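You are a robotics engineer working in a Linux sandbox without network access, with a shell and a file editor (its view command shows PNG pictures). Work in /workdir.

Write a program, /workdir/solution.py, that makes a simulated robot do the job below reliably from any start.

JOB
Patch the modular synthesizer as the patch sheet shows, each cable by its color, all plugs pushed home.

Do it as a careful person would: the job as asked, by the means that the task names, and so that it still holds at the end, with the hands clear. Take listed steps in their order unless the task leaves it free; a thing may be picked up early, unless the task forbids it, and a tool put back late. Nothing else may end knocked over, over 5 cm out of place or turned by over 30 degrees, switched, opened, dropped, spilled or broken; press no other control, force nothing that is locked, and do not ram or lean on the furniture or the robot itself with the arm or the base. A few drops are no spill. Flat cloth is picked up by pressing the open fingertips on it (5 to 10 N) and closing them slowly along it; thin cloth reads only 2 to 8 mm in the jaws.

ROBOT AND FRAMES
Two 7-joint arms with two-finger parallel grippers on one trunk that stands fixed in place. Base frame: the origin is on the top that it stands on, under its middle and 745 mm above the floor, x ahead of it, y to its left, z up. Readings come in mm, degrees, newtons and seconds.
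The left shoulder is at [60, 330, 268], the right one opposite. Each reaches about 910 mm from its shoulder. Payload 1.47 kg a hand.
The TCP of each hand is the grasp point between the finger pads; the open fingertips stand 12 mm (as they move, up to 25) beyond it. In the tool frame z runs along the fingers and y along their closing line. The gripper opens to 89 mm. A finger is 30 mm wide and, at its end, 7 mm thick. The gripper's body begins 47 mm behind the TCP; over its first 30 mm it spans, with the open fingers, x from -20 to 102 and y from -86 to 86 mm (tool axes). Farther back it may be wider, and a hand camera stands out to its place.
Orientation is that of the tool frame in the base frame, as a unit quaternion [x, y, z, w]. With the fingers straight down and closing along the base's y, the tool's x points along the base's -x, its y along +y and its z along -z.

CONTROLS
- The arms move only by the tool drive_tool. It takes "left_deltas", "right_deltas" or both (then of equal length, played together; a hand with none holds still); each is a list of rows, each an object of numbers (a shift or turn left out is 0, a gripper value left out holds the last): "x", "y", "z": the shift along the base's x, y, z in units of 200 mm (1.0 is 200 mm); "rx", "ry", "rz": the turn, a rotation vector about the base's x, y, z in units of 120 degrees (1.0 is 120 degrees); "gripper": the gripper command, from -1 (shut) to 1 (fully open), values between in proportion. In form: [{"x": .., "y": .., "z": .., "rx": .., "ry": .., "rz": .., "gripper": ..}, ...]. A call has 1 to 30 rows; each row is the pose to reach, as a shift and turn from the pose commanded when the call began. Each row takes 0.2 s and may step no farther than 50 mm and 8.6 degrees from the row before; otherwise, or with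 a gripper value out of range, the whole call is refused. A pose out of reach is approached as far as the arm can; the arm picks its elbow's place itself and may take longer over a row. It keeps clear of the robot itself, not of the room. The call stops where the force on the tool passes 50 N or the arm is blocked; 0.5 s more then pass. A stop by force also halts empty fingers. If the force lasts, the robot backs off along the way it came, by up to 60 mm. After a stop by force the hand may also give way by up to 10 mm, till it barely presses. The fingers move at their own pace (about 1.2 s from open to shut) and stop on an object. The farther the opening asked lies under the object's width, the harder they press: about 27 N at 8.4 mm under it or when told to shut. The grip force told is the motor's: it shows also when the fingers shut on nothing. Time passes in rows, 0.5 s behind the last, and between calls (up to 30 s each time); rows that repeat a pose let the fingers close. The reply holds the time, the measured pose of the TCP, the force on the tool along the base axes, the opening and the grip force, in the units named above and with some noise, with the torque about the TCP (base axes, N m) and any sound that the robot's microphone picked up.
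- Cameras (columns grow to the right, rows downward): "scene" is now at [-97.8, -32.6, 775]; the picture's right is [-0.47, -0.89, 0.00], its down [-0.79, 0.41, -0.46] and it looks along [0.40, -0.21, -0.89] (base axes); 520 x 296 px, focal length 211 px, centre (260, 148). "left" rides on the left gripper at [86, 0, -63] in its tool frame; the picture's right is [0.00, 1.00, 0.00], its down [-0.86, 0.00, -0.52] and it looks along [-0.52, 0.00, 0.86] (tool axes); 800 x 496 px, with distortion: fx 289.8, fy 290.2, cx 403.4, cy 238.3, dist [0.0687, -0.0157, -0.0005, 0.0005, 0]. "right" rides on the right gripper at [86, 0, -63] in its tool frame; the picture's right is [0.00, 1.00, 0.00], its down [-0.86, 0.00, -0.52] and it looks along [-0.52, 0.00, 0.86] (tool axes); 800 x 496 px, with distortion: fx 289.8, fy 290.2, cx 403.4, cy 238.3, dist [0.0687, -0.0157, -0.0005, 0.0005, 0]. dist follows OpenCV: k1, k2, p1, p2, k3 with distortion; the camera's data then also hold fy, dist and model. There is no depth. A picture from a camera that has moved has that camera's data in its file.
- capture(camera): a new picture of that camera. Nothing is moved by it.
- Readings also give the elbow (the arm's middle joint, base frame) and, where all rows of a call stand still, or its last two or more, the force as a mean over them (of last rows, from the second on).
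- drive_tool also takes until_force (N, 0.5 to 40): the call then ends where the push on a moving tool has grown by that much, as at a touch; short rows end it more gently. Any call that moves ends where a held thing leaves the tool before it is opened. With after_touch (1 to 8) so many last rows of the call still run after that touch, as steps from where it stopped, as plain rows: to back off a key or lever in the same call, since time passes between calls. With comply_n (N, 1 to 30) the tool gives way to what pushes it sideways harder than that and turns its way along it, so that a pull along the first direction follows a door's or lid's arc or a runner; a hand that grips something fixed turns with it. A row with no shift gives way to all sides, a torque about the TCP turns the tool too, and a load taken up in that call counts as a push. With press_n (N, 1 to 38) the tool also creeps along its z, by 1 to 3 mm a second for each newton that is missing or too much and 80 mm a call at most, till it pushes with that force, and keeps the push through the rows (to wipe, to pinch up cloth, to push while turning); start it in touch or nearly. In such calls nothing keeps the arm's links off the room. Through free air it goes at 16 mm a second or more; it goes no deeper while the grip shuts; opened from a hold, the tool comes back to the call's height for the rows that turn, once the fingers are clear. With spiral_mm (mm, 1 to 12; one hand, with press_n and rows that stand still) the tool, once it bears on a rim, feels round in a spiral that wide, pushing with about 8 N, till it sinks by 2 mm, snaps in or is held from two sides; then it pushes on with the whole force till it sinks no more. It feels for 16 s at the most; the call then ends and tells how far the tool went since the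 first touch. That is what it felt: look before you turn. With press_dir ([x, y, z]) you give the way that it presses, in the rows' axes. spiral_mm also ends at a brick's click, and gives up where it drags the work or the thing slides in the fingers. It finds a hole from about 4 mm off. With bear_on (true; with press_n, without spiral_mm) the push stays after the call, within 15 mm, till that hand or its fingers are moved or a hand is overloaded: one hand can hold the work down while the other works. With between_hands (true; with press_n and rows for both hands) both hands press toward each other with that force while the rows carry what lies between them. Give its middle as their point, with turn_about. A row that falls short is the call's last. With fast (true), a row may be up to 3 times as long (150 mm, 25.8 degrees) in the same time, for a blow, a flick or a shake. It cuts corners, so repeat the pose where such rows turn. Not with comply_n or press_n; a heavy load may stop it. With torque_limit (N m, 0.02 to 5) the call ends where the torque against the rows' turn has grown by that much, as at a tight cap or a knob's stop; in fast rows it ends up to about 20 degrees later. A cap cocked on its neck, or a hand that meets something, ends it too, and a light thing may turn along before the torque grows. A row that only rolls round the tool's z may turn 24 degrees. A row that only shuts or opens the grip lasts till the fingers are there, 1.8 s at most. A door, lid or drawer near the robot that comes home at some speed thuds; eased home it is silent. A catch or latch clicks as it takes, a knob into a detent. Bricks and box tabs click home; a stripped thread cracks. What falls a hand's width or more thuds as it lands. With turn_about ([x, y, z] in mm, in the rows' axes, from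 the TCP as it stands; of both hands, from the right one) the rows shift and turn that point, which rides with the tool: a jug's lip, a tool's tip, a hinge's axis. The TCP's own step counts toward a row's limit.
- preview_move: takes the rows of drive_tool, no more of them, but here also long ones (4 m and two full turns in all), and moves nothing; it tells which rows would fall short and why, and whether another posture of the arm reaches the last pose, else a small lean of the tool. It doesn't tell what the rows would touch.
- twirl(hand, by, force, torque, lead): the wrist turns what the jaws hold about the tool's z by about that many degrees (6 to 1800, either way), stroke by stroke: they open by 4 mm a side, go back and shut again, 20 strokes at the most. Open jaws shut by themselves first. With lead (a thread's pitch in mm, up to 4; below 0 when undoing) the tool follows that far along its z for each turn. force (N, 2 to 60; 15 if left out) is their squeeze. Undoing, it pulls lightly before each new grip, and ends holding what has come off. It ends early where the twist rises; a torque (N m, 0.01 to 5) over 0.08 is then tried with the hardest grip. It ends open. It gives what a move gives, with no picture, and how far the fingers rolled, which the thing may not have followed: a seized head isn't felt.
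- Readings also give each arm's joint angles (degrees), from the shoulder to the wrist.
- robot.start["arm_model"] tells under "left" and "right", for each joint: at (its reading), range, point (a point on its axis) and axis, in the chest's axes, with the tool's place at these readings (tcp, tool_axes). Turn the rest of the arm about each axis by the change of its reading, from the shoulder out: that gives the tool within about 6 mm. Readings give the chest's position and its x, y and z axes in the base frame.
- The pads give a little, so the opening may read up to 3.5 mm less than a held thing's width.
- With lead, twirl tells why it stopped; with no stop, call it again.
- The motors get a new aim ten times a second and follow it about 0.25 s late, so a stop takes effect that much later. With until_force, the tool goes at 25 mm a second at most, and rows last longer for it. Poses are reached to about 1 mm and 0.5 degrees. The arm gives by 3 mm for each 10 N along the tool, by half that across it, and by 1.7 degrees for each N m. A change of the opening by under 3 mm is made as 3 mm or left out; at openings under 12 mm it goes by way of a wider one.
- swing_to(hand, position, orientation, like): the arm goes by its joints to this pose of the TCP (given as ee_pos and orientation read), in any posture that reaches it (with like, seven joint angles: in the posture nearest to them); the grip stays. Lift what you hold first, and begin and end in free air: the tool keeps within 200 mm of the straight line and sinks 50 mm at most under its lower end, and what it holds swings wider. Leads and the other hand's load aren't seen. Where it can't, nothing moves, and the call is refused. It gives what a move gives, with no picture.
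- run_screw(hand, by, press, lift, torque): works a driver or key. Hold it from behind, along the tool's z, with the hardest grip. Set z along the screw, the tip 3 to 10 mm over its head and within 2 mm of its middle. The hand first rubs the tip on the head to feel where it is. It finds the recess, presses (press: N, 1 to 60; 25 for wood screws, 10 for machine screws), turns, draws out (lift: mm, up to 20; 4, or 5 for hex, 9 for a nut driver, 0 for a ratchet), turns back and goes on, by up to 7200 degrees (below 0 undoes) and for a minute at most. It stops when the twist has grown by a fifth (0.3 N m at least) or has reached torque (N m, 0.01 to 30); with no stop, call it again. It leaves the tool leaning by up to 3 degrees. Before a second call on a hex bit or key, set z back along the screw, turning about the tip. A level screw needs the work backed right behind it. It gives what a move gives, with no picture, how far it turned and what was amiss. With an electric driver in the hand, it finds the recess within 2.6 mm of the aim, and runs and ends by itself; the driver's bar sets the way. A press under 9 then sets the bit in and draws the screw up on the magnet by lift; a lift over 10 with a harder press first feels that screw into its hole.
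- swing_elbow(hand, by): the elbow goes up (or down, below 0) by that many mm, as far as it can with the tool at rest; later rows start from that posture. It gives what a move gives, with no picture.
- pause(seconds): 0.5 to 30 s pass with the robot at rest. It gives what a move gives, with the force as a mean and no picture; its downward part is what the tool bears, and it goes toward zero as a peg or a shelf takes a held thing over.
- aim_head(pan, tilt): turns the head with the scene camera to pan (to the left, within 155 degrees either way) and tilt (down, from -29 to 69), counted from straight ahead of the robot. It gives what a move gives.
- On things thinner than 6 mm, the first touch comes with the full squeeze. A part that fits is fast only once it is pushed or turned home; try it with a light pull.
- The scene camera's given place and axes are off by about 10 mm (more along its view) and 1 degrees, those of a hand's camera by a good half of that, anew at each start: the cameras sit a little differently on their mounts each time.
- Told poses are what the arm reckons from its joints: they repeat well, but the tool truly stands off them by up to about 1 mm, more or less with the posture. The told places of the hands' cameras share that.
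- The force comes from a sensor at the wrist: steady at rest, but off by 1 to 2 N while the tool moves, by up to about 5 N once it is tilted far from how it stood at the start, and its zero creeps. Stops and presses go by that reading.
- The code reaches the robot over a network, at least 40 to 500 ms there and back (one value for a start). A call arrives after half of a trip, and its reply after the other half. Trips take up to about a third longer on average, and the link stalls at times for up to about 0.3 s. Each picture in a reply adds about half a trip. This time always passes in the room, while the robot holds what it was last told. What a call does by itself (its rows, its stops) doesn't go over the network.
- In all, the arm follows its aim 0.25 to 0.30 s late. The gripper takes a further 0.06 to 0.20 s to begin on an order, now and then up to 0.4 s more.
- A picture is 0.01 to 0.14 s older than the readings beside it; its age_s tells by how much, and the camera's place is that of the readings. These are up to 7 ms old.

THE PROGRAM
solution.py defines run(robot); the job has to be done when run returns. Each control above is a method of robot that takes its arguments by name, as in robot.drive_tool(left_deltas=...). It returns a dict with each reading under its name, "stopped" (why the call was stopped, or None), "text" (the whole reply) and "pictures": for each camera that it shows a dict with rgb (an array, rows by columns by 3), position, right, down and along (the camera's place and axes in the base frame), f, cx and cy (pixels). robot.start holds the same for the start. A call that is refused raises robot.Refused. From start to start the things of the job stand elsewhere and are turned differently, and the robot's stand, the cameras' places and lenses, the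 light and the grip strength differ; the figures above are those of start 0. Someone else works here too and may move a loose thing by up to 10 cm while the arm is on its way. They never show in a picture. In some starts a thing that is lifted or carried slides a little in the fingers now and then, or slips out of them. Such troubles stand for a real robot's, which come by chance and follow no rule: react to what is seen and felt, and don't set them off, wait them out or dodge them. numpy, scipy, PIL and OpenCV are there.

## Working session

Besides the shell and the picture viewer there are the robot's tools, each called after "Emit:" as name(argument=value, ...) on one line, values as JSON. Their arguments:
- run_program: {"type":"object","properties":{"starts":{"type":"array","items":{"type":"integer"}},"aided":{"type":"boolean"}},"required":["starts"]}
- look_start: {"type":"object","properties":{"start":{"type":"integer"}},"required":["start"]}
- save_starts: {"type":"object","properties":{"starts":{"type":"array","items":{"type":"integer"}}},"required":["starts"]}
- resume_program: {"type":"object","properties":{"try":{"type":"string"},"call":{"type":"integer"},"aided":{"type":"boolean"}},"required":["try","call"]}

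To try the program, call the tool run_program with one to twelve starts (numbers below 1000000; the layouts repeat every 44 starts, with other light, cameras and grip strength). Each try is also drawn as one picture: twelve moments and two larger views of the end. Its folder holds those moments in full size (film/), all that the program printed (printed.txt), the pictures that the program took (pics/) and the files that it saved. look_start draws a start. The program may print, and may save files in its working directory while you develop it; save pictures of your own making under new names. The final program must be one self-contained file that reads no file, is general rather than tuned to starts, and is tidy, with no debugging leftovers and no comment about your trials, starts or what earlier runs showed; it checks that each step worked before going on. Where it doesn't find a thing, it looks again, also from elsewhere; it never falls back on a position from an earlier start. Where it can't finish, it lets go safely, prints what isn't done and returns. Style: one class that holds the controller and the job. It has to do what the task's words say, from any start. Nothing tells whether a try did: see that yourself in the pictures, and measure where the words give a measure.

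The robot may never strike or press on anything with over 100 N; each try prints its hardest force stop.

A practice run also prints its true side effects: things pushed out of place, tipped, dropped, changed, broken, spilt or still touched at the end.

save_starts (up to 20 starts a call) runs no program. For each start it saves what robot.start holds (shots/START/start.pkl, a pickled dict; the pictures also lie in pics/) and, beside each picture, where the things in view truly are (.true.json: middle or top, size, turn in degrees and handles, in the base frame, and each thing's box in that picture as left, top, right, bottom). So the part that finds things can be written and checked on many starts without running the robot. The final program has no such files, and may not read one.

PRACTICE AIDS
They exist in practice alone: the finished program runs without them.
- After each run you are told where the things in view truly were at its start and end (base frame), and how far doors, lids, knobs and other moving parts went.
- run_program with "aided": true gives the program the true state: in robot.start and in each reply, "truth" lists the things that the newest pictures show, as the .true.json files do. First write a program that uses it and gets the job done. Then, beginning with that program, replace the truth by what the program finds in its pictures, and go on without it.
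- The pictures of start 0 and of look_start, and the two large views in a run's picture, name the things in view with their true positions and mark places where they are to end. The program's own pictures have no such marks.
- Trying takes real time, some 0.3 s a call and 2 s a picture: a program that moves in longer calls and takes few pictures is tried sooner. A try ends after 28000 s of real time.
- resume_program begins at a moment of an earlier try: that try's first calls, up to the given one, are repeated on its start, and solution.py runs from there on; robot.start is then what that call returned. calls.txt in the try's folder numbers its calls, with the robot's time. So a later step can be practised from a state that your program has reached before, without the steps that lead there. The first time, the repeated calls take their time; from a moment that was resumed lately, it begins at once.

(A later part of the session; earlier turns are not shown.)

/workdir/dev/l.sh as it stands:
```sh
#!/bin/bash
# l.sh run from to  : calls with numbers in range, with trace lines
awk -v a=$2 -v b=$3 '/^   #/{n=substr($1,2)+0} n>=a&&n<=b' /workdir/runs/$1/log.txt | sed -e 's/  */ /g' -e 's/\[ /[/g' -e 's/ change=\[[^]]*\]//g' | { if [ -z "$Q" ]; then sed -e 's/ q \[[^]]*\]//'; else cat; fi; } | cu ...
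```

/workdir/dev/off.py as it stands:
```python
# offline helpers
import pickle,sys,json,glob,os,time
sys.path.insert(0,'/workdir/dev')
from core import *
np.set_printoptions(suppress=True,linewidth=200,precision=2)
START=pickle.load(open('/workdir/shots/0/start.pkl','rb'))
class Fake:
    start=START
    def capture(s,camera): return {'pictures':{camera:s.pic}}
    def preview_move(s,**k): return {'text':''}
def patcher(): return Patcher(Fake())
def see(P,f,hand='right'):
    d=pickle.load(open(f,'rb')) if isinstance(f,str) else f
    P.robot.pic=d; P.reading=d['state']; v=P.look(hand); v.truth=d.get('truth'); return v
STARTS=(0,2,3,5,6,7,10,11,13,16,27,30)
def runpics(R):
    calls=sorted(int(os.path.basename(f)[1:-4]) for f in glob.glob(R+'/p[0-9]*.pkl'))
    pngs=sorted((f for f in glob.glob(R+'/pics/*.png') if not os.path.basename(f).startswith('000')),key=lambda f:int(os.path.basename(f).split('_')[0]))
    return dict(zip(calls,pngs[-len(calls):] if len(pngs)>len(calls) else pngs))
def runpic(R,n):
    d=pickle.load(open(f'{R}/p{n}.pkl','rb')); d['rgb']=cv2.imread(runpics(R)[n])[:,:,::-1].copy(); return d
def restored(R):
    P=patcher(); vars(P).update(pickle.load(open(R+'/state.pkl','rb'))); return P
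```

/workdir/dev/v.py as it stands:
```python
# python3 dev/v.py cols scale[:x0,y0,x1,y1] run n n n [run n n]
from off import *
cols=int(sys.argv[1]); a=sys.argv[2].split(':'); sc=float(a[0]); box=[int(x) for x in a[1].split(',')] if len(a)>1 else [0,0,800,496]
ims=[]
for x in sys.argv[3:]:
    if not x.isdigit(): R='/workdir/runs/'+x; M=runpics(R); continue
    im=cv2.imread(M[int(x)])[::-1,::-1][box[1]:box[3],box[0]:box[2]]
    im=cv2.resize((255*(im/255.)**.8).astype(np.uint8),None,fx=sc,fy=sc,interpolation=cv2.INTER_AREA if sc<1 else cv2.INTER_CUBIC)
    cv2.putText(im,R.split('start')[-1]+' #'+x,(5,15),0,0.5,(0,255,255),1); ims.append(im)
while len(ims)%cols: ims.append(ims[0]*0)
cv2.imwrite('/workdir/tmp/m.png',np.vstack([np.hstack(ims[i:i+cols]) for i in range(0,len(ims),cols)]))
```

Emit:
run_program(starts=[0,2,3,5], aided=true)

```text
start 0: the program did not end by itself; ended at 1104 s after 615 calls; force stops 0; side effects: ms blue cable is still touched; picture: runs/015_start0/film.png
truly, at the start (base frame, mm): red synth cable middle [294.0, 29.0, 11.0]; yellow synth cable middle [311.0, -563.0, 11.0]; yellow synth plug middle [201.0, -549.0, 14.0], turned -88.0 degrees; yellow synth plug middle [202.0, -583.0, 14.0], turned -88.0 degrees; green synth cable middle [292.0, 97.0, 11.0]; green synth plug middle [182.0, 111.0, 14.0], turned -88.0 degrees; blue synth cable middle [312.0, -631.0, 11.0]; blue synth plug middle [203.0, -617.0, 14.0], turned -88.0 degrees; blue synth plug middle [204.0, -651.0, 14.0], turned -88.0 degrees; pink synth cable middle [296.0, -39.0, 11.0]; patch sheet middle [563.0, -238.0, 133.0], turned -84.0 degrees; synth kit board middle [282.0, -269.0, 5.0], turned -88.0 degrees
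truly, at the end (base frame, mm): red synth cable middle [277.0, -286.0, 87.0]; yellow synth cable middle [296.0, -260.0, 75.0]; yellow synth plug middle [214.0, -154.0, 59.0], turned -108.0 degrees; green synth cable middle [159.0, -631.0, 27.0]; blue synth cable middle [182.0, -260.0, 65.0]; pink synth cable middle [296.0, -39.0, 11.0]; pink synth plug middle [186.0, -25.0, 14.0], turned -89.0 degrees; pink synth plug middle [187.0, -59.0, 14.0], turned -88.0 degrees; synth kit board middle [282.0, -268.0, 5.0], turned -88.0 degrees; modular synthesizer middle [258.0, -302.0, 38.0], turned -88.0 degrees; patch sheet middle [563.0, -238.0, 133.0], turned -84.0 degrees; yellow band t-shirt middle [312.0, 308.0, 35.0], its own corners (two of the hem, then the upper outer ends) [[354.0, 334.0, 1.0], [314.0, 297.0, 1.0], [199.0, 335.0, 1.0], [282.0, 344.0, 1.0]], the middle of its top edge [280.0, 329.0, 59.0], 16% lying open
truly, parts that move: piano eighth octave c key slides from 0 (shut) to 10 (open) mm: -0 at the start, -0 to -0 on the way, -0 at the end; piano seventh octave b key slides from 0 (shut) to 10 (open) mm: -0 at the start, -0 to -0 on the way, -0 at the end; piano seventh octave a key slides from 0 (shut) to 10 (open) mm: -0 at the start, -0 to -0 on the way, -0 at the end; piano seventh octave a sharp key slides from 0 (shut) to 10 (open) mm: -0 at the start, -0 to -0 on the way, -0 at the end; piano seventh octave g key slides from 0 (shut) to 10 (open) mm: -0 at the start, -0 to -0 on the way, -0 at the end; piano seventh octave g sharp key slides from 0 (shut) to 10 (open) mm: -0 at the start, -0 to -0 on the way, -0 at the end; piano seventh octave f key slides from 0 (shut) to 10 (open) mm: -0 at the start, -0 to -0 on the way, -0 at the end;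 piano seventh octave f sharp key slides from 0 (shut) to 10 (open) mm: -0 at the start, -0 to -0 on the way, -0 at the end
Setback: no green plug can be taken.
Setback: no green plug can be taken.
Setback: no green plug can be taken.
Setback: no green plug can be taken.
Setback: something lies beside the yellow plug.
Traceback (most recent call last):
  File "solution.py", line 1094, in attempt
    step(*arguments)
    ~~~~^^^^^^^^^^^^
  File "solution.py", line 1177, in g
    r = f(s, *a, **k)
  File "solution.py", line 1087, in advance
    self.second_end(colour, second, first)
    ~~~~~~~~~~~~~~~^^^^^^^^^^^^^^^^^^^^^^^
  File "solution.py", line 1068, in second_end
    self.take(*choice)
    ~~~~~~~~~^^^^^^^^^
  File "solution.py", line 1177, in g
    r = f(s, *a, **k)
  File "solution.py", line 828, in take
    raise RuntimeError(f"something lies beside the {plug.colour} plug")
RuntimeError: something lies beside the yellow plug

During handling of the above exception, another exception occurred:

Traceback (most recent call last):
  File "solution.py", line 1198, in run
    try: p.run()
         ~~~~~^^
  File "solution.py", line 1128, in run
    self.attempt(self.advance, colour)
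    ~~~~~~~~~~~~^^^^^^^^^^^^^^^^^^^^^^
  File "solution.py", line 1097, in attempt
    print(f"Setback: {trouble}.")
    ~~~~~^^^^^^^^^^^^^^^^^^^^^^^^
  File "solution.py", line 1194, in print
    if _N[0] > _MAX: raise KeyboardInterrupt('too many setbacks')
                     ^^^^^^^^^^^^^^^^^^^^^^^^^^^^^^^^^^^^^^^^^^^^
KeyboardInterrupt: too many setbacks

During handling of the above exception, another exception occurred:

Traceback (most recent call last):
  File "solution.py", line 1199, in run
    except KeyboardInterrupt as e: _log('ABORT', e)
                                   ~~~~^^^^^^^^^^^^
  File "solution.py", line 1145, in _log
    def _log(*a): print(*a, file=_LOG, flush=True)
                  ~~~~~^^^^^^^^^^^^^^^^^^^^^^^^^^^
  File "solution.py", line 1194, in print
    if _N[0] > _MAX: raise KeyboardInterrupt('too many setbacks')
                     ^^^^^^^^^^^^^^^^^^^^^^^^^^^^^^^^^^^^^^^^^^^^
KeyboardInterrupt: too many setbacks

start 2: the program did not end by itself; ended at 883 s after 493 calls; force stops 0; side effects: none; picture: runs/015_start2/film.png
truly, at the start (base frame, mm): red synth cable middle [303.0, 18.0, 11.0]; yellow synth cable middle [284.0, -574.0, 11.0]; yellow synth plug middle [175.0, -553.0, 14.0], turned -92.0 degrees; yellow synth plug middle [174.0, -587.0, 14.0], turned -92.0 degrees; green synth cable middle [305.0, 86.0, 11.0]; blue synth cable middle [282.0, -642.0, 11.0]; blue synth plug middle [173.0, -621.0, 14.0], turned -92.0 degrees; blue synth plug middle [172.0, -655.0, 14.0], turned -92.0 degrees; pink synth cable middle [301.0, -50.0, 11.0]; patch sheet middle [571.0, -158.0, 133.0], turned -92.0 degrees; synth kit board middle [273.0, -278.0, 5.0], turned -92.0 degrees; modular synthesizer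 middle [247.0, -310.0, 38.0], turned -92.0 degrees
truly, at the end (base frame, mm): red synth cable middle [250.0, -328.0, 75.0]; red synth plug middle [239.0, -326.0, 65.0], turned -83.0 degrees; red synth plug middle [240.0, -294.0, 65.0], turned 100.0 degrees; yellow synth cable middle [284.0, -574.0, 11.0]; yellow synth plug middle [174.0, -585.0, 14.0], turned -92.0 degrees; green synth cable middle [306.0, -373.0, 65.0]; green synth plug middle [237.0, -412.0, 61.0], turned -9.0 degrees; blue synth cable middle [176.0, -259.0, 70.0]; blue synth plug middle [194.0, -341.0, 65.0], turned 105.0 degrees; pink synth cable middle [301.0, -50.0, 11.0]; modular synthesizer middle [247.0, -311.0, 38.0], turned -92.0 degrees; synth kit board middle [273.0, -278.0, 5.0], turned -92.0 degrees; yellow band t-shirt middle [312.0, 308.0, 35.0], its own corners (two of the hem, then the upper outer ends) [[354.0, 334.0, 1.0], [314.0, 297.0, 1.0], [199.0, 335.0, 1.0], [282.0, 344.0, 1.0]], the middle of its top edge [280.0, 329.0, 59.0], 16% lying open; patch sheet middle [571.0, -158.0, 133.0], turned -92.0 degrees
truly, parts that move: piano eighth octave c key slides from 0 (shut) to 10 (open) mm: -0 at the start, -0 to -0 on the way, -0 at the end; piano seventh octave b key slides from 0 (shut) to 10 (open) mm: -0 at the start, -0 to -0 on the way, -0 at the end; piano seventh octave a key slides from 0 (shut) to 10 (open) mm: -0 at the start, -0 to -0 on the way, -0 at the end; piano seventh octave g key slides from 0 (shut) to 10 (open) mm: -0 at the start, -0 to -0 on the way, -0 at the end; piano seventh octave g sharp key slides from 0 (shut) to 10 (open) mm: -0 at the start, -0 to -0 on the way, -0 at the end; piano seventh octave f sharp key slides from 0 (shut) to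 10 (open) mm: -0 at the start, -0 to -0 on the way, -0 at the end; piano seventh octave f key slides from 0 (shut) to 10 (open) mm: -0 at the start, -0 to -0 on the way, -0 at the end
Setback: the green plug isn't in the fingers.
Setback: the green plug isn't in the fingers.
Setback: the green plug isn't in the fingers.
Setback: the green plug isn't in the fingers.
Setback: the green plug isn't in the fingers.
Traceback (most recent call last):
  File "solution.py", line 1094, in attempt
    step(*arguments)
    ~~~~^^^^^^^^^^^^
  File "solution.py", line 1177, in g
    r = f(s, *a, **k)
  File "solution.py", line 1087, in advance
    self.second_end(colour, second, first)
    ~~~~~~~~~~~~~~~^^^^^^^^^^^^^^^^^^^^^^^
  File "solution.py", line 1075, in second_end
    self.draw_out(first_jack)
    ~~~~~~~~~~~~~^^^^^^^^^^^^
  File "solution.py", line 1177, in g
    r = f(s, *a, **k)
  File "solution.py", line 1036, in draw_out
    self.check_hold()
    ~~~~~~~~~~~~~~~^^
  File "solution.py", line 843, in check_hold
    raise RuntimeError(f"the {self.held.colour} plug isn't in the fingers")
RuntimeError: the green plug isn't in the fingers

During handling of the above exception, another exception occurred:

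Traceback (most recent call last):
  File "solution.py", line 1198, in run
    try: p.run()
         ~~~~~^^
  File "solution.py", line 1128, in run
    self.attempt(self.advance, colour)
    ~~~~~~~~~~~~^^^^^^^^^^^^^^^^^^^^^^
  File "solution.py", line 1097, in attempt
    print(f"Setback: {trouble}.")
    ~~~~~^^^^^^^^^^^^^^^^^^^^^^^^
  File "solution.py", line 1194, in print
    if _N[0] > _MAX: raise KeyboardInterrupt('too many setbacks')
                     ^^^^^^^^^^^^^^^^^^^^^^^^^^^^^^^^^^^^^^^^^^^^
KeyboardInterrupt: too many setbacks

During handling of the above exception, another exception occurred:

Traceback (most recent call last):
  File "solution.py", line 1199, in run
    except KeyboardInterrupt as e: _log('ABORT', e)
                                   ~~~~^^^^^^^^^^^^
  File "solution.py", line 1145, in _log
    def _log(*a): print(*a, file=_LOG, flush=True)
                  ~~~~~^^^^^^^^^^^^^^^^^^^^^^^^^^^
  File "solution.py", line 1194, in print
    if _N[0] > _MAX: raise KeyboardInterrupt('too many setbacks')
                     ^^^^^^^^^^^^^^^^^^^^^^^^^^^^^^^^^^^^^^^^^^^^
KeyboardInterrupt: too many setbacks

start 3: the program ran to its end; ended at 1404 s after 622 calls; force stops 0; side effects: ms yellow cable a is still touched; picture: runs/015_start3/film.png
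truly, at the start (base frame, mm): red synth cable middle [321.0, 18.0, 11.0]; yellow synth cable middle [305.0, -574.0, 11.0]; yellow synth plug middle [196.0, -554.0, 14.0], turned -92.0 degrees; yellow synth plug middle [195.0, -587.0, 14.0], turned -92.0 degrees; green synth cable middle [322.0, 86.0, 11.0]; blue synth cable middle [302.0, -642.0, 11.0]; blue synth plug middle [194.0, -621.0, 14.0], turned -92.0 degrees; blue synth plug middle [193.0, -655.0, 14.0], turned -92.0 degrees; pink synth cable middle [318.0, -50.0, 11.0]; patch sheet middle [561.0, -131.0, 133.0], turned -93.0 degrees; synth kit board middle [292.0, -278.0, 5.0], turned -92.0 degrees; modular synthesizer middle [266.0, -310.0, 38.0], turned -92.0 degrees
truly, at the end (base frame, mm): red synth cable middle [242.0, -272.0, 93.0]; red synth plug middle [259.0, -294.0, 65.0], turned 103.0 degrees; red synth plug middle [258.0, -326.0, 65.0], turned 101.0 degrees; yellow synth cable middle [287.0, -565.0, 342.0]; yellow synth plug middle [234.0, -556.0, 476.0], turned -97.0 degrees; yellow synth plug middle [283.0, -572.0, 144.0], turned 55.0 degrees; green synth cable middle [193.0, -553.0, 68.0]; green synth plug middle [210.0, -469.0, 70.0], turned -173.0 degrees; green synth plug middle [250.0, -575.0, 14.0], turned 2.0 degrees; blue synth cable middle [191.0, -265.0, 90.0]; blue synth plug middle [214.0, -341.0, 65.0], turned 93.0 degrees; blue synth plug middle [262.0, -198.0, 65.0], turned 122.0 degrees; pink synth cable middle [318.0, -50.0, 11.0]; pink synth plug middle [210.0, -30.0, 14.0], turned -92.0 degrees; pink synth plug middle [209.0, -64.0, 14.0], turned -92.0 degrees; yellow band t-shirt middle [312.0, 308.0, 35.0], its own corners (two of the hem, then the upper outer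 ends) [[354.0, 334.0, 1.0], [314.0, 297.0, 1.0], [199.0, 335.0, 1.0], [282.0, 344.0, 1.0]], the middle of its top edge [280.0, 329.0, 59.0], 16% lying open
truly, parts that move: piano eighth octave c key slides from 0 (shut) to 10 (open) mm: -0 at the start, -0 to -0 on the way, -0 at the end; piano seventh octave b key slides from 0 (shut) to 10 (open) mm: -0 at the start, -0 to -0 on the way, -0 at the end; piano seventh octave a key slides from 0 (shut) to 10 (open) mm: -0 at the start, -0 to -0 on the way, -0 at the end; piano seventh octave g key slides from 0 (shut) to 10 (open) mm: -0 at the start, -0 to -0 on the way, -0 at the end; piano seventh octave a sharp key slides from 0 (shut) to 10 (open) mm: -0 at the start, -0 to -0 on the way, -0 at the end; piano seventh octave g sharp key slides from 0 (shut) to 10 (open) mm: -0 at the start, -0 to -0 on the way, -0 at the end; piano seventh octave f sharp key slides from 0 (shut) to 10 (open) mm: -0 at the start, -0 to -0 on the way, -0 at the end; piano seventh octave f key slides from 0 (shut) to 10 (open) mm: -0 at the start, -0 to -0 on the way, -0 at the end
Setback: the right hand didn't get there (stopped in row 11 (right hand): the force on the tool changed by as much as was asked; the commanded pose now lies on the row's line, as far along as the tool got).
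Setback: the right hand didn't get there (stopped in row 12 (right hand): the held thing left the tool; the commanded pose is now the measured one).
Setback: the right hand didn't get there (stopped in row 10 (right hand): the force on the tool changed by as much as was asked; the commanded pose now lies on the row's line, as far along as the tool got).
Setback: something lies beside the yellow plug.

start 5: the program ran to its end; ended at 1400 s after 785 calls; force stops 0; side effects: none; picture: runs/015_start5/film.png
truly, at the start (base frame, mm): red synth cable middle [293.0, 60.0, 11.0]; yellow synth cable middle [336.0, -531.0, 11.0]; yellow synth plug middle [226.0, -522.0, 14.0], turned -86.0 degrees; yellow synth plug middle [228.0, -556.0, 14.0], turned -86.0 degrees; green synth cable middle [288.0, 127.0, 11.0]; blue synth cable middle [340.0, -599.0, 11.0]; blue synth plug middle [231.0, -590.0, 14.0], turned -86.0 degrees; blue synth plug middle [233.0, -624.0, 14.0], turned -86.0 degrees; pink synth cable middle [298.0, -8.0, 11.0]; patch sheet middle [575.0, -214.0, 133.0], turned -89.0 degrees; synth kit board middle [294.0, -238.0, 5.0], turned -86.0 degrees; modular synthesizer middle [272.0, -273.0, 38.0], turned -86.0 degrees; yellow band t-shirt middle [312.0, 308.0, 35.0], its own corners (two of the hem, then the upper outer ends) [[354.0, 335.0, 1.0], [314.0, 298.0, 1.0], [199.0, 335.0, 1.0], [282.0, 344.0, 1.0]], the middle of its top edge [280.0, 329.0, 59.0], 16% lying open
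truly, at the end (base frame, mm): red synth cable middle [278.0, -246.0, 88.0]; red synth plug middle [263.0, -258.0, 65.0], turned 109.0 degrees; red synth plug middle [265.0, -290.0, 65.0], turned 112.0 degrees; yellow synth cable middle [235.0, -312.0, 71.0]; yellow synth plug middle [267.0, -322.0, 65.0], turned -62.0 degrees; yellow synth plug middle [262.0, -389.0, 59.0], turned 113.0 degrees; green synth cable middle [268.0, -456.0, 91.0]; green synth plug middle [232.0, -437.0, 70.0], turned -58.0 degrees; green synth plug middle [318.0, -352.0, 59.0], turned -74.0 degrees; blue synth cable middle [197.0, -238.0, 90.0]; blue synth plug middle [222.0, -309.0, 65.0], turned 113.0 degrees; pink synth cable middle [298.0, -9.0, 11.0]; modular synthesizer middle [272.0, -273.0, 38.0], turned -86.0 degrees; synth kit board middle [294.0, -238.0, 5.0], turned -86.0 degrees; patch sheet middle [575.0, -214.0, 133.0], turned -89.0 degrees; yellow band t-shirt middle [312.0, 308.0, 35.0], its own corners (two of the hem, then the upper outer ends) [[354.0, 335.0, 1.0], [314.0, 298.0, 1.0], [199.0, 335.0, 1.0], [282.0, 344.0, 1.0]], the middle of its top edge [280.0, 329.0, 59.0], 16% lying open
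truly, parts that move: piano eighth octave c key slides from 0 (shut) to 10 (open) mm: -0 at the start, -0 to -0 on the way, -0 at the end; piano seventh octave b key slides from 0 (shut) to 10 (open) mm: -0 at the start, -0 to -0 on the way, -0 at the end; piano seventh octave a key slides from 0 (shut) to 10 (open) mm: -0 at the start, -0 to -0 on the way, -0 at the end; piano seventh octave g key slides from 0 (shut) to 10 (open) mm: -0 at the start, -0 to -0 on the way, -0 at the end; piano seventh octave a sharp key slides from 0 (shut) to 10 (open) mm: -0 at the start, -0 to -0 on the way, -0 at the end; piano seventh octave g sharp key slides from 0 (shut) to 10 (open) mm: -0 at the start, -0 to -0 on the way, -0 at the end; piano seventh octave f key slides from 0 (shut) to 10 (open) mm: -0 at the start, -0 to -0 on the way, -0 at the end; piano seventh octave f sharp key slides from 0 (shut) to 10 (open) mm: -0 at the start, -0 to -0 on the way, -0 at the end
Setback: something lies beside the green plug.
Setback: something lies beside the green plug.
Setback: the green plug isn't where it was.
```

```bash
cd /workdir && cat > dev/s.sh <<'EOF'
#!/bin/bash
# s.sh run [from] : steps only, with call number and time
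awk -v a=${2:-0} -v b=${3:-99999} '/^   #/{n=substr($1,2)+0; if($2 ~ /^t[0-9]/) t=$2; if(n>=a&&n<=b&&$0 ~ /snap|pop|thud|crack/) print "  ",n,t,"HEARD",$NF; next} n>=a&&n<=b&&!/^  (truth|seen|held|panel)|^< (aim|see_held|overview|calib)|^> (lay_out|carry|release)/{print n,t,$0}' /workdir/runs/$1/log.txt | sed -e 's/  */ /g' -e 's/\[ /[/g' -e 's/ change=\[[^]]*\]//g' -e 's/colour=//g' -e 's/\(quality=0\.[0-9][0-9]\)[0-9]*/\1/g' -e 's/views=//g' -e 's/quality=/q/g' -e 's/front=//g' -e 's/axis=//g' -e '/cover (0, 0)/d' -e 's/^\(.*> take\) ({.*}, /\1 /' | cut -c1-${W:-170}
EOF
chmod +x dev/s.sh; dev/s.sh 015_start0 | head -90
```

```text
17 t31 > advance (blue)
23 t42 < plan_station {tip=-48.0-156.0j way=1.0+0.0j floor=54.80 jack=13 cost=10.00}
29 t48 < pick_out ({blue [194. -649.5 14.3] [-0.999, -0.034, -0.0] 3 q0.98}, {blue [193.4 -615.4 14.7] [-1.0, -0.028, -0.0] 3 q0.98})
29 t48 > take (30, 30, 0, False))
46 t103 > plug_in (13)
55 t117 > advance (blue)
62 t124 < pick_out ({blue [207.7 -445.3 58.6] [-0.985, -0.156, -0.075] 3 q0.94})
62 t124 > take (30, 30, 0, False))
76 t166 > plug_in (2)
83 t179 > push_home (2)
 94 t190 HEARD snap
99 t194 < check_seat {blue [248. -188.8 55.8] [-0.0, -0.001, -1.0] 1 q0.94}
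99 t194 > advance (blue)
99 t194 > push_home (13)
 111 t209 HEARD snap
116 t215 < check_seat {blue [208.2 -333.8 55.9] [0.0, -0.005, -1.0] 1 q0.93}
116 t215 > advance (red)
123 t226 < plan_station {tip=-39.0-126.0j way=1.0+0.0j floor=54.80 jack=5 cost=2.51}
129 t232 < pick_out ({red [174.6 44.4 13.9] [-0.997, -0.023, -0.07] 3 q0.98}, {red [176.1 10.3 15.2] [-1.0, -0.029, -0.0] 3 q0.97})
129 t232 > take (30, 30, 0, False))
146 t287 > plug_in (5)
155 t307 > advance (red)
162 t315 < pick_out ({red [210. -420.3 60.3] [-0.999, -0.049, -0.0] 3 q0.97})
162 t315 > take (30, 30, 0, False))
176 t354 > plug_in (6)
183 t366 > push_home (6)
 193 t376 HEARD snap
199 t382 < check_seat {red [251.7 -316.4 55.1] [-0.0, -0.004, -1.0] 1 q0.95}
199 t382 > advance (red)
199 t382 > push_home (5)
 212 t397 HEARD snap
219 t403 < check_seat {red [250.8 -284.7 54.7] [0.002, -0.007, -1.0] 1 q0.82}
219 t403 > advance (green)
226 t413 < plan_station {tip=-57.0-324.0j way=1.0+0.0j floor=9.00 jack=14 cost=5.50}
232 t421 < pick_out ({green [173.1 78.2 14.3] [-1.0, -0.027, -0.0] 3 q0.98}, {green [172.6 112.2 14.7] [-1.0, -0.023, -0.0] 3 q0.98})
232 t421 > take (30, 30, 0, False))
249 t480 > plug_in (14)
258 t490 < cover (139, 0)
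263 t517 > advance (green)
270 t526 < pick_out ()
276 t534 < pick_out ()
276 t534 > advance (green)
282 t544 < plan_station {tip=-21.0+66.0j way=1.0+0.0j floor=54.80 jack=9 cost=10.90}
288 t551 < pick_out ()
294 t559 < pick_out ({green [203.8 -601.8 15.9] [-0.941, 0.339, 0.0] 3 q0.75})
300 t568 < pick_out ()
306 t576 < pick_out ()
312 t585 < pick_out ()
318 t591 < pick_out ()
325 t600 < pick_out ()
325 t600 !! Setback: no green plug can be taken.
327 t604 > advance (green)
334 t613 < plan_station {tip=-39.0+60.0j way=1.0+0.0j floor=54.80 jack=9 cost=3.70}
340 t619 < pick_out ()
346 t627 < pick_out ()
352 t634 < pick_out ()
358 t642 < pick_out ()
364 t650 < pick_out ()
370 t656 < pick_out ()
376 t662 < pick_out ()
376 t662 !! Setback: no green plug can be taken.
378 t666 > advance (green)
385 t676 < plan_station {tip=-39.0+60.0j way=1.0+0.0j floor=54.80 jack=9 cost=3.70}
391 t682 < pick_out ()
397 t690 < pick_out ()
403 t697 < pick_out ()
409 t705 < pick_out ()
415 t712 < pick_out ()
421 t718 < pick_out ()
427 t724 < pick_out ()
427 t724 !! Setback: no green plug can be taken.
429 t728 > advance (green)
436 t738 < plan_station {tip=-39.0+60.0j way=1.0+0.0j floor=54.80 jack=9 cost=3.70}
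442 t743 < pick_out ()
448 t750 < pick_out ()
454 t758 < pick_out ()
460 t766 < pick_out ()
466 t773 < pick_out ()
472 t779 < pick_out ()
478 t786 < pick_out ()
478 t786 !! Setback: no green plug can be taken.
480 t790 > advance (green)
487 t800 < plan_station {tip=-39.0+60.0j way=1.0+0.0j floor=54.80 jack=9 cost=3.70}
493 t806 < pick_out ({green [237.5 -614.8 12.8] [0.927, -0.361, -0.1] 3 q0.75})
493 t806 > take (30, 30, 0, False))
508 t855 > plug_in (9)
512 t859 < cover (94, 1)
517 t886 > advance (green)
524 t893 < pick_out ({green [248.1 -383.8 59.1] [-0.92, 0.393, 0.0] 3 q0.93}, {green [306. -219.9 59.9] [0.941, -0.337, -0.0] 3 q0.91})
524 t893 > advance (green)
```

View /workdir/runs/015_start0/film.png

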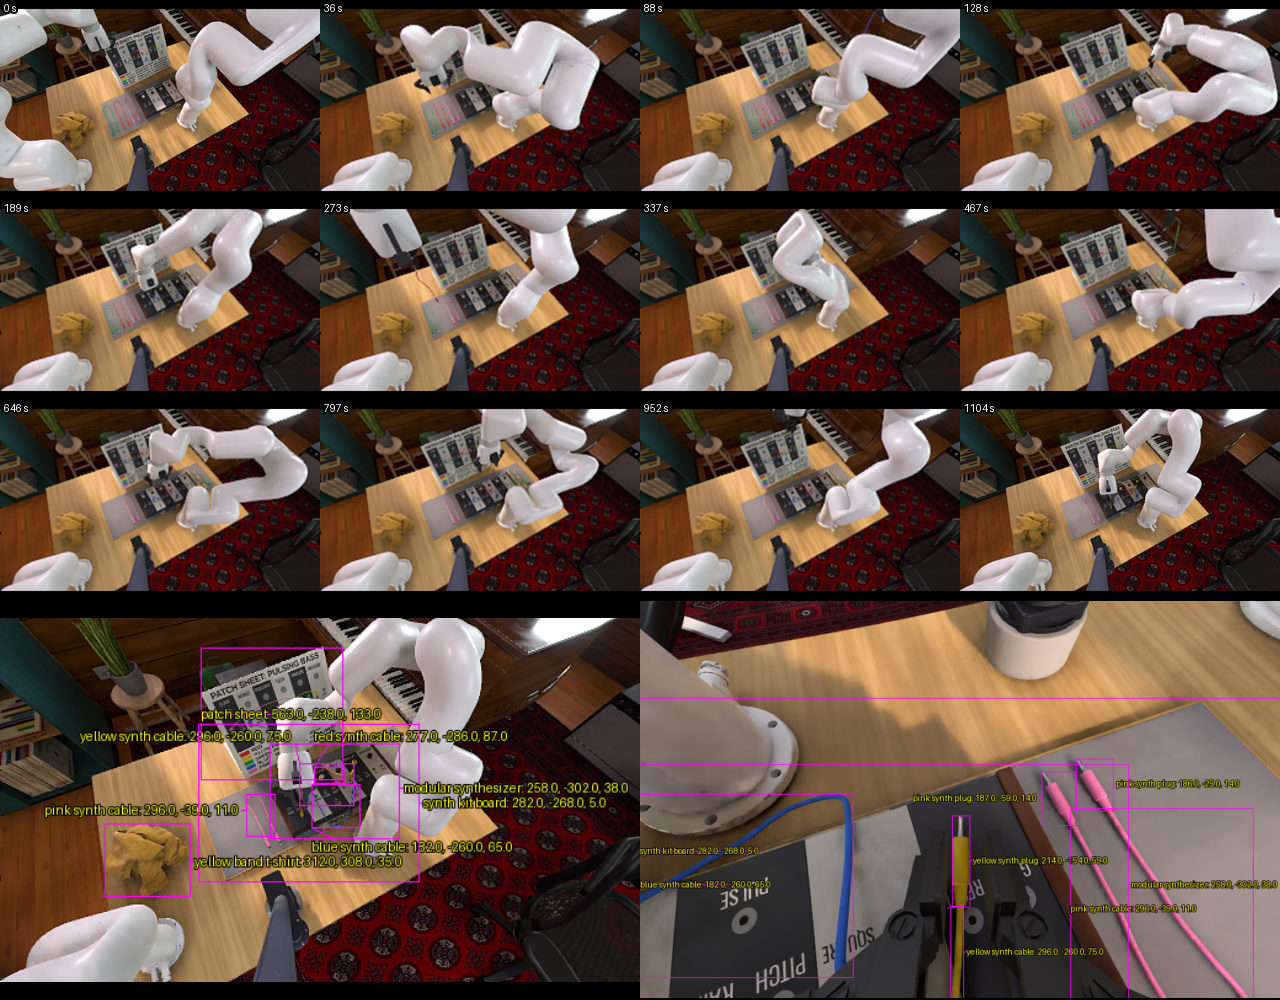

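```bash
cd /workdir && W=190 dev/l.sh 015_start0 250 263; dev/s.sh 015_start0 524 | grep -v "pick_out ()" ; for r in 0 2 3 5; do ls -la --time-style=full-iso runs/015_start$r/log.txt | cut -c30-70; done; python3 dev/v.py 3 0.66 015_start0 251 253 256 258 265 267 269 291 293
```

```text
 #250 t483 r12 [234. -461.5 153.7] [1.8 18.1 -0.1] F [-0.3 0.1 -0.2] o 9.5 
 #251 PIC 50 right
 #252 t485 r3 [234.2 -461.9 123.4] [1.4 30. -0.2] F [-0.2 -0.1 0.5] o 9.5 
 #253 PIC 51 right
 #254 t486 r1 [233.8 -461.7 163.6] [1.4 29.8 -0.2] F [0.1 -0.1 0.4] o 9.5 
 #255 t489 r9 [236.8 -588.9 154.5] [1.5 18.2 0.2] F [-0.2 -0.1 0.2] o 9.5 
 #256 PIC 52 right
 #257 t490 r3 [237.2 -589.2 123.1] [1.9 30. -0.3] F [0. 0. 0.1] o 9.5 
 #258 PIC 53 right
< see_held {colour=green front=[215.4 -588.7 92.9] axis=[0.004, 0.003, -1.0] views=1 quality=0.71914315}
 truth [([216.0, -612.0, 14.0], 71.0, 90), ([216.0, -590.0, 103.0], 83.0, 1)]
< aim [214.8 -589.6 55.4]
< cover (139, 0)
 #259 t492 r3 [235.6 -588.3 103.7] [1.6 30.4 0.1] F [-0.3 -0.4 0.2] o 9.5 
 #260 t513 r3 [241.7 -587.1 49.8] [1.1 30.7 0.1] F [-1.1 0.1 6.2] o 9.5 {'press_n': 9, 'press_dir': [0, 0, -1], 'spiral_mm': 6} 
 #261 t515 r1 [241.6 -587. 49.7] [1.1 30.7 0.1] F [-0.1 0. 0. ] o 19.6 
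 #262 t515 r1 [241.6 -587.1 49.8] [1.1 30.7 0.1] F [-0.3 0.1 0.1] o 19.6 
 #263 t517 r4 [254. -586.5 99.1] [1.2 30. 0.3] F [-0.5 -0.1 0.1] o 19.6 
> advance (green)
524 t893 < pick_out ({green [248.1 -383.8 59.1] [-0.92, 0.393, 0.0] 3 q0.93}, {green [306. -219.9 59.9] [0.941, -0.337, -0.0] 3 q0.91})
524 t893 > advance (green)
530 t904 < plan_station {tip=6.0-324.0j way=1.0+0.0j floor=9.00 jack=14 cost=29.50}
536 t912 < pick_out ({green [248.3 -383.9 58.4] [-0.927, 0.365, -0.082] 3 q0.93}, {green [305.9 -219.9 60.3] [0.943, -0.334, -0.0] 3 q0.91})
536 t912 > take (30, 30, -16, False))
552 t966 > plug_in (14)
561 t986 > advance (yellow)
568 t996 < plan_station {tip=-39.0+144.0j way=1.0+0.0j floor=54.80 jack=7 cost=19.90}
574 t1004 < pick_out ({yellow [192.6 -578.1 14.8] [-1.0, -0.012, -0.0] 3 q0.97}, {yellow [191.6 -547.2 13.2] [-0.996, -0.021, -0.09] 3 q0.96})
574 t1004 > take (30, 30, 0, False))
 586 t1046 HEARD thud
591 t1061 > plug_in (7)
600 t1079 > advance (yellow)
607 t1087 < pick_out ({yellow [203.9 -149. 57.2] [-0.947, 0.306, -0.1] 3 q0.89})
607 t1087 > take (30, 30, 0, False))
615 t1104 !! Setback: something lies beside the yellow plug.
615 t1104 ABORT too many setbacks
9 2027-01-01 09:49:35.117191012 +0000 run
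3 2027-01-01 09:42:49.496267520 +0000 run
3 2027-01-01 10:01:31.495332305 +0000 run
4 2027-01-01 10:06:23.403835014 +0000 runTraceback (most recent call last):
  File "/workdir/dev/v.py", line 7, in <module>
    im=cv2.imread(M[int(x)])[::-1,::-1][box[1]:box[3],box[0]:box[2]]
                  ~^^^^^^^^
KeyError: 265
```

```bash
cd /workdir && for r in 2 3 5; do echo == $r; dev/s.sh 015_start$r | grep -v -E "pick_out \(\)|> advance|HEARD snap" | sed -e 's/way=1.0+0.0j//; s/\.00//g' | awk '/check_seat/{printf "   seat %s %s %s\n",$8,$(NF-1),$NF; next} {print}' | cut -c1-150 | awk 'NR>0' ; done | grep -v "^[0-9]* t[0-9]* > take (30, 30, 0, False" | awk '/^==/{p=0} /green|tip=.*jack=(9|14)/{p=1} /^==/||p||/seat|!!/{print}'
```

```text
== 2
   seat 55.5] 1 q0.93}
   seat 55.3] 1 q0.90}
   seat 55.3] 1 q0.88}
   seat 55.2] 1 q0.97}
236 t419 < plan_station {tip=-57.0-324.0j  floor=9 jack=14 cost=5.50}
242 t427 < pick_out ({green [185.6 71.3 14.3] [-0.999, 0.036, 0.0] 3 q0.99}, {green [186.3 105.4 13.9] [-0.999, 0.043, 0.0] 3 q0.98})
259 t484 > plug_in (14)
268 t494 < cover (134, 0)
281 t531 < pick_out ({green [172.3 -611.7 15.4] [-0.863, 0.504, 0.0] 3 q0.79}, {green [195.1 -599. 16.4] [0.971, -04, -0.24] 3 q0.76})
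287 t542 < plan_station {tip=-21.0+66.0j  floor=54.80 jack=9 cost=10.90}
293 t549 < pick_out ({green [205.6 -631.2 15.7] [0.869, -0.495, -0.0] 3 q0.82})
299 t557 < pick_out ({green [172.6 -612.4 15.5] [-0.866, 0.5, 0.0] 3 q0.78}, {green [194.8 -599.3 16.3] [0.968, 0.0, -0.251] 3 q0.77})
305 t565 < pick_out ({green [205.2 -630.7 15.6] [0.872, -0.489, -0.0] 3 q0.82})
311 t573 < pick_out ({green [206.6 -629.9 16. ] [0.899, -0.437, -0.0] 3 q0.79})
326 t623 > plug_in (9)
330 t627 < cover (94, 39)
330 t627 > rake ([235.3 -423.4 54.9], -2.29, 0)
339 t638 < cover (109, 16)
339 t638 > rake ([235.1 -423.7 54.9], -2.29, 1)
348 t649 < cover (93, 12)
348 t649 > rake ([235. -423.3 54.9], -2.29, 2)
357 t661 < cover (132, 29)
357 t661 > rake ([235.3 -423.3 54.9], -2.29, 3)
366 t674 < cover (100, 27)
378 t707 < pick_out ({green [304.3 -256.2 58.6] [0.84, 0.542, 0.0] 3 q0.93})
384 t717 < plan_station {tip=6.0-324.0j  floor=9 jack=14 cost=28}
384 t717 > draw_out (9)
389 t727 !! Setback: the green plug isn't in the fingers.
404 t745 < pick_out ({green [305.2 -255.2 57.5] [0.828, 0.556, -0.081] 3 q0.84})
410 t756 < plan_station {tip=6.0-318.0j  floor=9 jack=9 cost=33.50}
410 t756 > draw_out (9)
415 t766 !! Setback: the green plug isn't in the fingers.
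430 t784 < pick_out ({green [305.3 -255.4 58.7] [0.835, 0.55, 0.0] 3 q0.84})
436 t795 < plan_station {tip=6.0-324.0j  floor=9 jack=14 cost=28}
436 t795 > draw_out (9)
441 t805 !! Setback: the green plug isn't in the fingers.
456 t823 < pick_out ({green [305.2 -255.4 58. ] [0.826, 0.557, -0.081] 3 q0.84})
462 t833 < plan_station {tip=6.0-324.0j  floor=9 jack=14 cost=28.61}
462 t833 > draw_out (9)
467 t844 !! Setback: the green plug isn't in the fingers.
482 t862 < pick_out ({green [305.5 -255.6 59. ] [0.834, 0.552, 0.0] 3 q0.84})
488 t874 < plan_station {tip=6.0-324.0j  floor=9 jack=14 cost=28.91}
488 t874 > draw_out (9)
493 t883 !! Setback: the green plug isn't in the fingers.
493 t883 ABORT too many setbacks
== 3
   seat 54. 1 q0.96}
   seat 54.2] 1 q0.93}
   seat 54.6] 1 q0.91}
   seat 54.6] 1 q0.98}
272 t568 < plan_station {tip=-57.0-324.0j  floor=9 jack=14 cost=4.91}
278 t578 < pick_out ({green [202.3 71.7 13.6] [-1.0, 0.021, 0.0] 3 q0.99}, {green [203.9 105.6 14.1] [-1.0, 0.019, 0.0] 3 q0.99})
295 t640 > plug_in (14)
299 t645 < cover (93, 50)
299 t645 > rake ([210.1 -469.7 54.4], -1.35, 0)
308 t660 < cover (117, 54)
308 t660 > rake ([210. -469.8 54.4], -1.35, 1)
317 t673 < cover (129, 64)
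317 t673 > rake ([209.9 -469.8 54.4], -1.35, 2)
326 t688 < cover (126, 59)
326 t688 > rake ([210.3 -469.5 54.4], -1.35, 3)
335 t702 < cover (129, 57)
347 t723 < pick_out ({green [196.4 -618. 14.1] [-0.9, -0.436, -0.0] 3 q0.98}, {green [215.3 -478. 62.9] [0.512, -0.709, -0.484] 2 q0.83})
353 t734 < plan_station {tip=6.0-324.0j  floor=9 jack=14 cost=28}
359 t743 < pick_out ({green [196.6 -618.5 13.5] [-0.894, -0.449, -0.0] 3 q0.98})
371 t785 !! Setback: the right hand didn't get there (stopped in row 11 (right hand): the force on the tool changed by as much as was asked; the comma
371 t785 > put_down ()
387 t826 < plan_station {tip=6.0-318.0j  floor=9 jack=9 cost=33.20}
393 t835 < pick_out ({green [216.3 -625.6 14.2] [-0.964, -0.267, -0.0] 3 q0.99})
399 t845 < pick_out ({green [215.2 -625. 14.1] [-0.971, -0.238, -0.0] 3 q0.98})
405 t855 < pick_out ({green [216.1 -625.5 13.9] [-0.964, -0.265, -0.0] 3 q0.99})
 417 t898 HEARD thud
417 t898 !! Setback: the right hand didn't get there (stopped in row 12 (right hand): the held thing left the tool; the commanded pose is now the meas
427 t918 < plan_station {tip=6.0-324.0j  floor=9 jack=14 cost=29.50}
433 t926 < pick_out ({green [325.8 -536.6 13.2] [0.876, -0.472, -0.097] 3 q0.84})
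445 t947 < pick_out ({green [324.5 -535.9 13.9] [0.885, -0.466, -0.0] 3 q0.98}, {green [212.2 -472.5 63.6] [0.538, -0.754, -0.376] 2 q0.94})
445 t947 > take (90, 14, 0, False))
460 t998 > put_down ()
472 t1022 < plan_station {tip=-21.0+78.0j  floor=54.80 jack=9 cost=46.37}
478 t1032 < pick_out ({green [368.3 -632.8 13.7] [0.45, -0.893, -0.0] 3 q0.97})
478 t1032 > take (48, 26, 0, False))
493 t1086 > plug_in (9)
509 t1113 < pick_out ({green [255.4 -204.9 58.7] [-0.048, 0.99, -0.136] 3 q0.93})
515 t1126 < plan_station {tip=87.0-324.0j way=-1.0+0.0j floor=9 jack=14 cost=46.90}
515 t1126 > draw_out (9)
526 t1174 > plug_in (14)
542 t1203 < pick_out ({green [348.2 -600.9 14. ] [0.778, 0.628, 0.0] 3 q0.98}, {green [213.3 -474.7 63.5] [0.592, -0.719, -0.364] 2 q0.93})
548 t1215 < plan_station {tip=-75.0-336.0j  floor=9 jack=14 cost=48.97}
554 t1223 < pick_out ({green [348.9 -601.1 14.6] [0.781, 0.625, 0.0] 3 q0.97})
565 t1260 !! Setback: the right hand didn't get there (stopped in row 10 (right hand): the force on the tool changed by as much as was asked; the comm
565 t1260 > put_down ()
580 t1297 < plan_station {tip=-75.0-300.0j  floor=9 jack=10 cost=40}
586 t1308 < pick_out ({yellow [185.4 -554. 11.6] [-0.996, 0.024, -0.089] 3 q0.96})
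586 t1308 > take (48, 26, -16, False))
594 t1329 !! Setback: something lies beside the yellow plug.
604 t1349 < plan_station {tip=60.0-270.0j  floor=9 jack=10 cost=32.91}
610 t1360 < pick_out ({yellow [184.8 -554. 10.9] [-0.996, 0.025, -0.083] 3 q0.96})
610 t1360 > take (48, 26, -16, False))
621 t1385 ABORT time
== 5
   seat 55.3] 1 q0.93}
   seat 55.4] 1 q0.93}
   seat 55.3] 1 q0.97}
   seat 55.6] 1 q0.86}
225 t449 < plan_station {tip=-57.0-324.0j  floor=9 jack=14 cost=5.50}
231 t457 < pick_out ({green [167. 101.1 13.7] [-0.998, -0.067, -0.0] 3 q0.98}, {green [164.9 135.2 13.8] [-0.998, -0.063, -0.0] 3 q0.98})
248 t514 > plug_in (14)
252 t519 < cover (91, 39)
252 t519 > rake ([230.1 -436.9 55.1], 4.18, 0)
261 t530 < cover (90, 27)
261 t530 > rake ([229.9 -436.9 55.1], 4.18, 1)
270 t542 < cover (88, 32)
270 t542 > rake ([230.2 -436.7 55.1], 4.18, 2)
279 t554 < cover (87, 31)
279 t554 > rake ([230. -436.6 55.1], 4.18, 3)
288 t566 < cover (61, 18)
300 t584 < pick_out ({green [229. -580.3 15.3] [-0.875, -0.483, -0.0] 3 q0.98})
308 t602 !! Setback: something lies beside the green plug.
318 t617 < pick_out ({green [228.4 -580.2 14.5] [-0.879, -0.477, -0.0] 3 q0.98})
326 t634 !! Setback: something lies beside the green plug.
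336 t649 < pick_out ({green [228.5 -579.9 14.5] [-0.881, -0.474, -0.0] 3 q0.98})
342 t659 < plan_station {tip=-30.0+72.0j  floor=54.80 jack=9 cost=15.10}
342 t659 > draw_out (14)
353 t703 > plug_in (9)
369 t730 < pick_out ({green [252.7 -179.4 58.4] [-0.877, 0.439, -0.193] 3 q0.93})
375 t741 < plan_station {tip=6.0-324.0j  floor=9 jack=14 cost=29.50}
375 t741 > draw_out (9)
386 t785 > plug_in (14)
395 t796 < cover (11, 0)
407 t830 < pick_out ({green [341.9 -565.6 17.4] [-0.428, -0.904, -0.0] 3 q0.97}, {green [240.2 -566.6 16. ] [0.962, -0.18, -0.204] 3 q0.92})
413 t840 < plan_station {tip=-48.0-66.0j  floor=54.80 jack=14 cost=31}
419 t847 < pick_out ({green [340.2 -565.8 13.8] [-0.493, -0.846, -0.205] 3 q0.98}, {green [241.2 -566.3 16.9] [0.97, -0.11, -0.215] 3 q0.95})
423 t855 !! Setback: the green plug isn't where it was.
432 t867 < plan_station {tip=-48.0-66.0j  floor=54.80 jack=14 cost=31}
438 t875 < pick_out ({green [340.1 -565.8 13.9] [-0.494, -0.846, -0.2] 3 q0.98}, {green [241.4 -566.3 17.4] [0.977, -0.106, -0.186] 3 q0.96})
438 t875 > take (40, 29, 0, False))
454 t927 > plug_in (14)
470 t954 < pick_out ({green [250.1 -374. 60.6] [0.808, -0.589, -0.0] 3 q0.96})
476 t966 < plan_station {tip=-66.0-336.0j  floor=9 jack=14 cost=55.60}
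476 t966 > draw_out (14)
487 t1009 > plug_in (14)
503 t1032 < plan_station {tip=51.0-306.0j  floor=9 jack=10 cost=35.93}
509 t1042 < pick_out ({yellow [214.8 -522.4 13.1] [-0.994, -0.063, -0.093] 3 q0.92}, {yellow [216.9 -555.9 11.4] [-0.986, -0.082, -0.144] 3 q0.82})
 521 t1082 HEARD thud
526 t1098 > plug_in (10)
542 t1126 < pick_out ({yellow [326.3 -567.4 14.3] [-0.495, -0.869, -0.0] 3 q0.98})
542 t1126 > take (48, 26, 0, False))
556 t1166 > plug_in (7)
563 t1176 > push_home (7)
   seat 54.7] 1 q0.94}
582 t1198 > push_home (10)
   seat 57.6] 1 q0.36}
614 t1229 > push_home (10)
   seat 59.5] 1 q0.36}
646 t1262 > push_home (10)
   seat 66.1] 1 q0.18}
678 t1293 > push_home (10)
   seat 65.9] 1 q0.11}
710 t1325 > push_home (10)
   seat 65.9] 1 q0.09}
742 t1356 > push_home (10)
   seat 66.2] 1 q0.08}
774 t1387 > push_home (10)
784 t1400 ABORT time
```

```bash
cd /workdir && grep PIC runs/015_start5/log.txt | awk '{printf "%s ",substr($1,2)}' | tr ' ' '\n' | awk '$1>245&&$1<420' | tr '\n' ' '; echo; grep PIC runs/015_start3/log.txt | awk '{printf "%s ",substr($1,2)}' | tr ' ' '\n' | awk '$1>290&&$1<380' | tr '\n' ' '; W=170 dev/l.sh 015_start5 249 262;  W=170 dev/l.sh 015_start3 335 341; python3 dev/v.py 3 1:140,40,660,340 015_start5 250 252 261 270 288 015_start3 297 299 308 335
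```

```text
250 252 259 261 268 270 277 279 286 288 296 298 300 305 314 316 318 323 332 334 336 338 340 342 355 357 365 367 369 371 373 375 388 390 393 395 403 405 407 409 411 413 415 417 419 
297 299 306 308 315 317 324 326 333 335 343 345 347 349 351 353 355 357 359 364  #249 t517 r12 [252.9 -435. 154.3] [4.4 17.8 0.2] F [0. -0.3 -0.8] o 9.7 
 #250 PIC 49 right
 #251 t519 r3 [254. -434.9 123.3] [4.1 29.8 -0.3] F [0. 0.3 -0.8] o 9.7 
 #252 PIC 50 right
< see_held {colour=green front=[231.4 -438.7 96.8] axis=[0.001, -0.006, -1.0] views=1 quality=0.7924042}
 truth [([241.0, -576.0, 14.0], 119.0, 88), ([232.0, -437.0, 106.0], 101.0, 1)]
< aim [230.1 -436.9 55.1]
< cover (91, 39)
> rake ([230.1 -436.9 55.1], 4.18, 0)
 #253 t521 r3 [253.5 -440.4 101.7] [4.2 30.2 0.1] F [-0.5 0.7 -1. ] o 9.7 
 #254 t523 r7 [254.4 -440.8 96.1] [4.2 30.2 0.1] F [-0.3 0.5 -0.5] o 9.7 {'until_force': 2.5} STOP 6 the force on the tool changed by as much as was asked; the commanded 
 #255 t524 r1 [254.4 -441. 97.2] [4.2 30.2 0.1] F [-0.2 0.4 -1.1] o 9.7 
 #256 t526 r11 [247.5 -420. 97.1] [4.3 29.5 0.2] F [-0.1 0.6 -0.8] o 9.7 {'until_force': 4.0} 
 #257 t528 r3 [247.3 -419.9 119.8] [4.3 29.4 0.2] F [-0.1 0.4 -1.3] o 9.7 
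 #258 t529 r3 [253.3 -435.2 149.7] [4.2 17.9 -0.2] F [0. -0.1 -1. ] o 9.7 
 #259 PIC 51 right
 #260 t530 r3 [253.1 -434.9 120.2] [4.1 30.3 -0.2] F [-0.2 0.2 -1. ] o 9.7 
 #261 PIC 52 right
< see_held {colour=green front=[230.3 -438.8 93.9] axis=[-0.008, -0.003, -1.0] views=1 quality=0.7860728}
 truth [([240.0, -576.0, 14.0], 120.0, 88), ([231.0, -437.0, 103.0], 102.0, 1)]
< aim [229.9 -436.9 55.1]
< cover (90, 27)
> rake ([229.9 -436.9 55.1], 4.18, 1)
 #262 t532 r2 [253.7 -439.2 101. ] [4.3 30. 0.4] F [-0.2 0.4 -0.8] o 9.7 
 #335 PIC 72 right
< see_held {colour=green front=[211. -471.3 93.5] axis=[0.001, 0.004, -1.0] views=1 quality=0.76618963}
 truth [([206.0, -613.0, 14.0], 117.0, 90), ([211.0, -469.0, 103.0], 98.0, 3)]
< aim [209.6 -469.7 54.4]
< cover (129, 57)
 #336 t705 r3 [231.2 -470.5 100. ] [-1.3 30.1 -0.3] F [-0.4 -0.4 0.2] o 9.5 
 #337 t710 r3 [232.7 -469.4 88.3] [-1.4 32.8 -0.6] F [-0.2 -0.9 1.4] o 9.5 {'press_n': 9, 'press_dir': [0, 0, -1], 'spiral_mm': 4} STOP 3 it sank and bears again, or is h
 #338 t711 r1 [232.6 -469.4 88.2] [-1.4 32.8 -0.6] F [-0.5 -0.3 0.5] o 19.8 
 #339 t712 r1 [232.7 -469.4 88.3] [-1.4 32.8 -0.6] F [-0.6 -0.3 0.4] o 19.8 
 #340 t714 r4 [245.9 -469.5 139.6] [-1.4 32.8 -0.6] F [-0.4 -0.3 0.3] o 19.8 
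> advance (green)
 #341 t716 r8 [293.2 -569.2 184.3] [-0.1 0.1 0.3] F [-0.7 -0.1 0.3] o 19.8 
```

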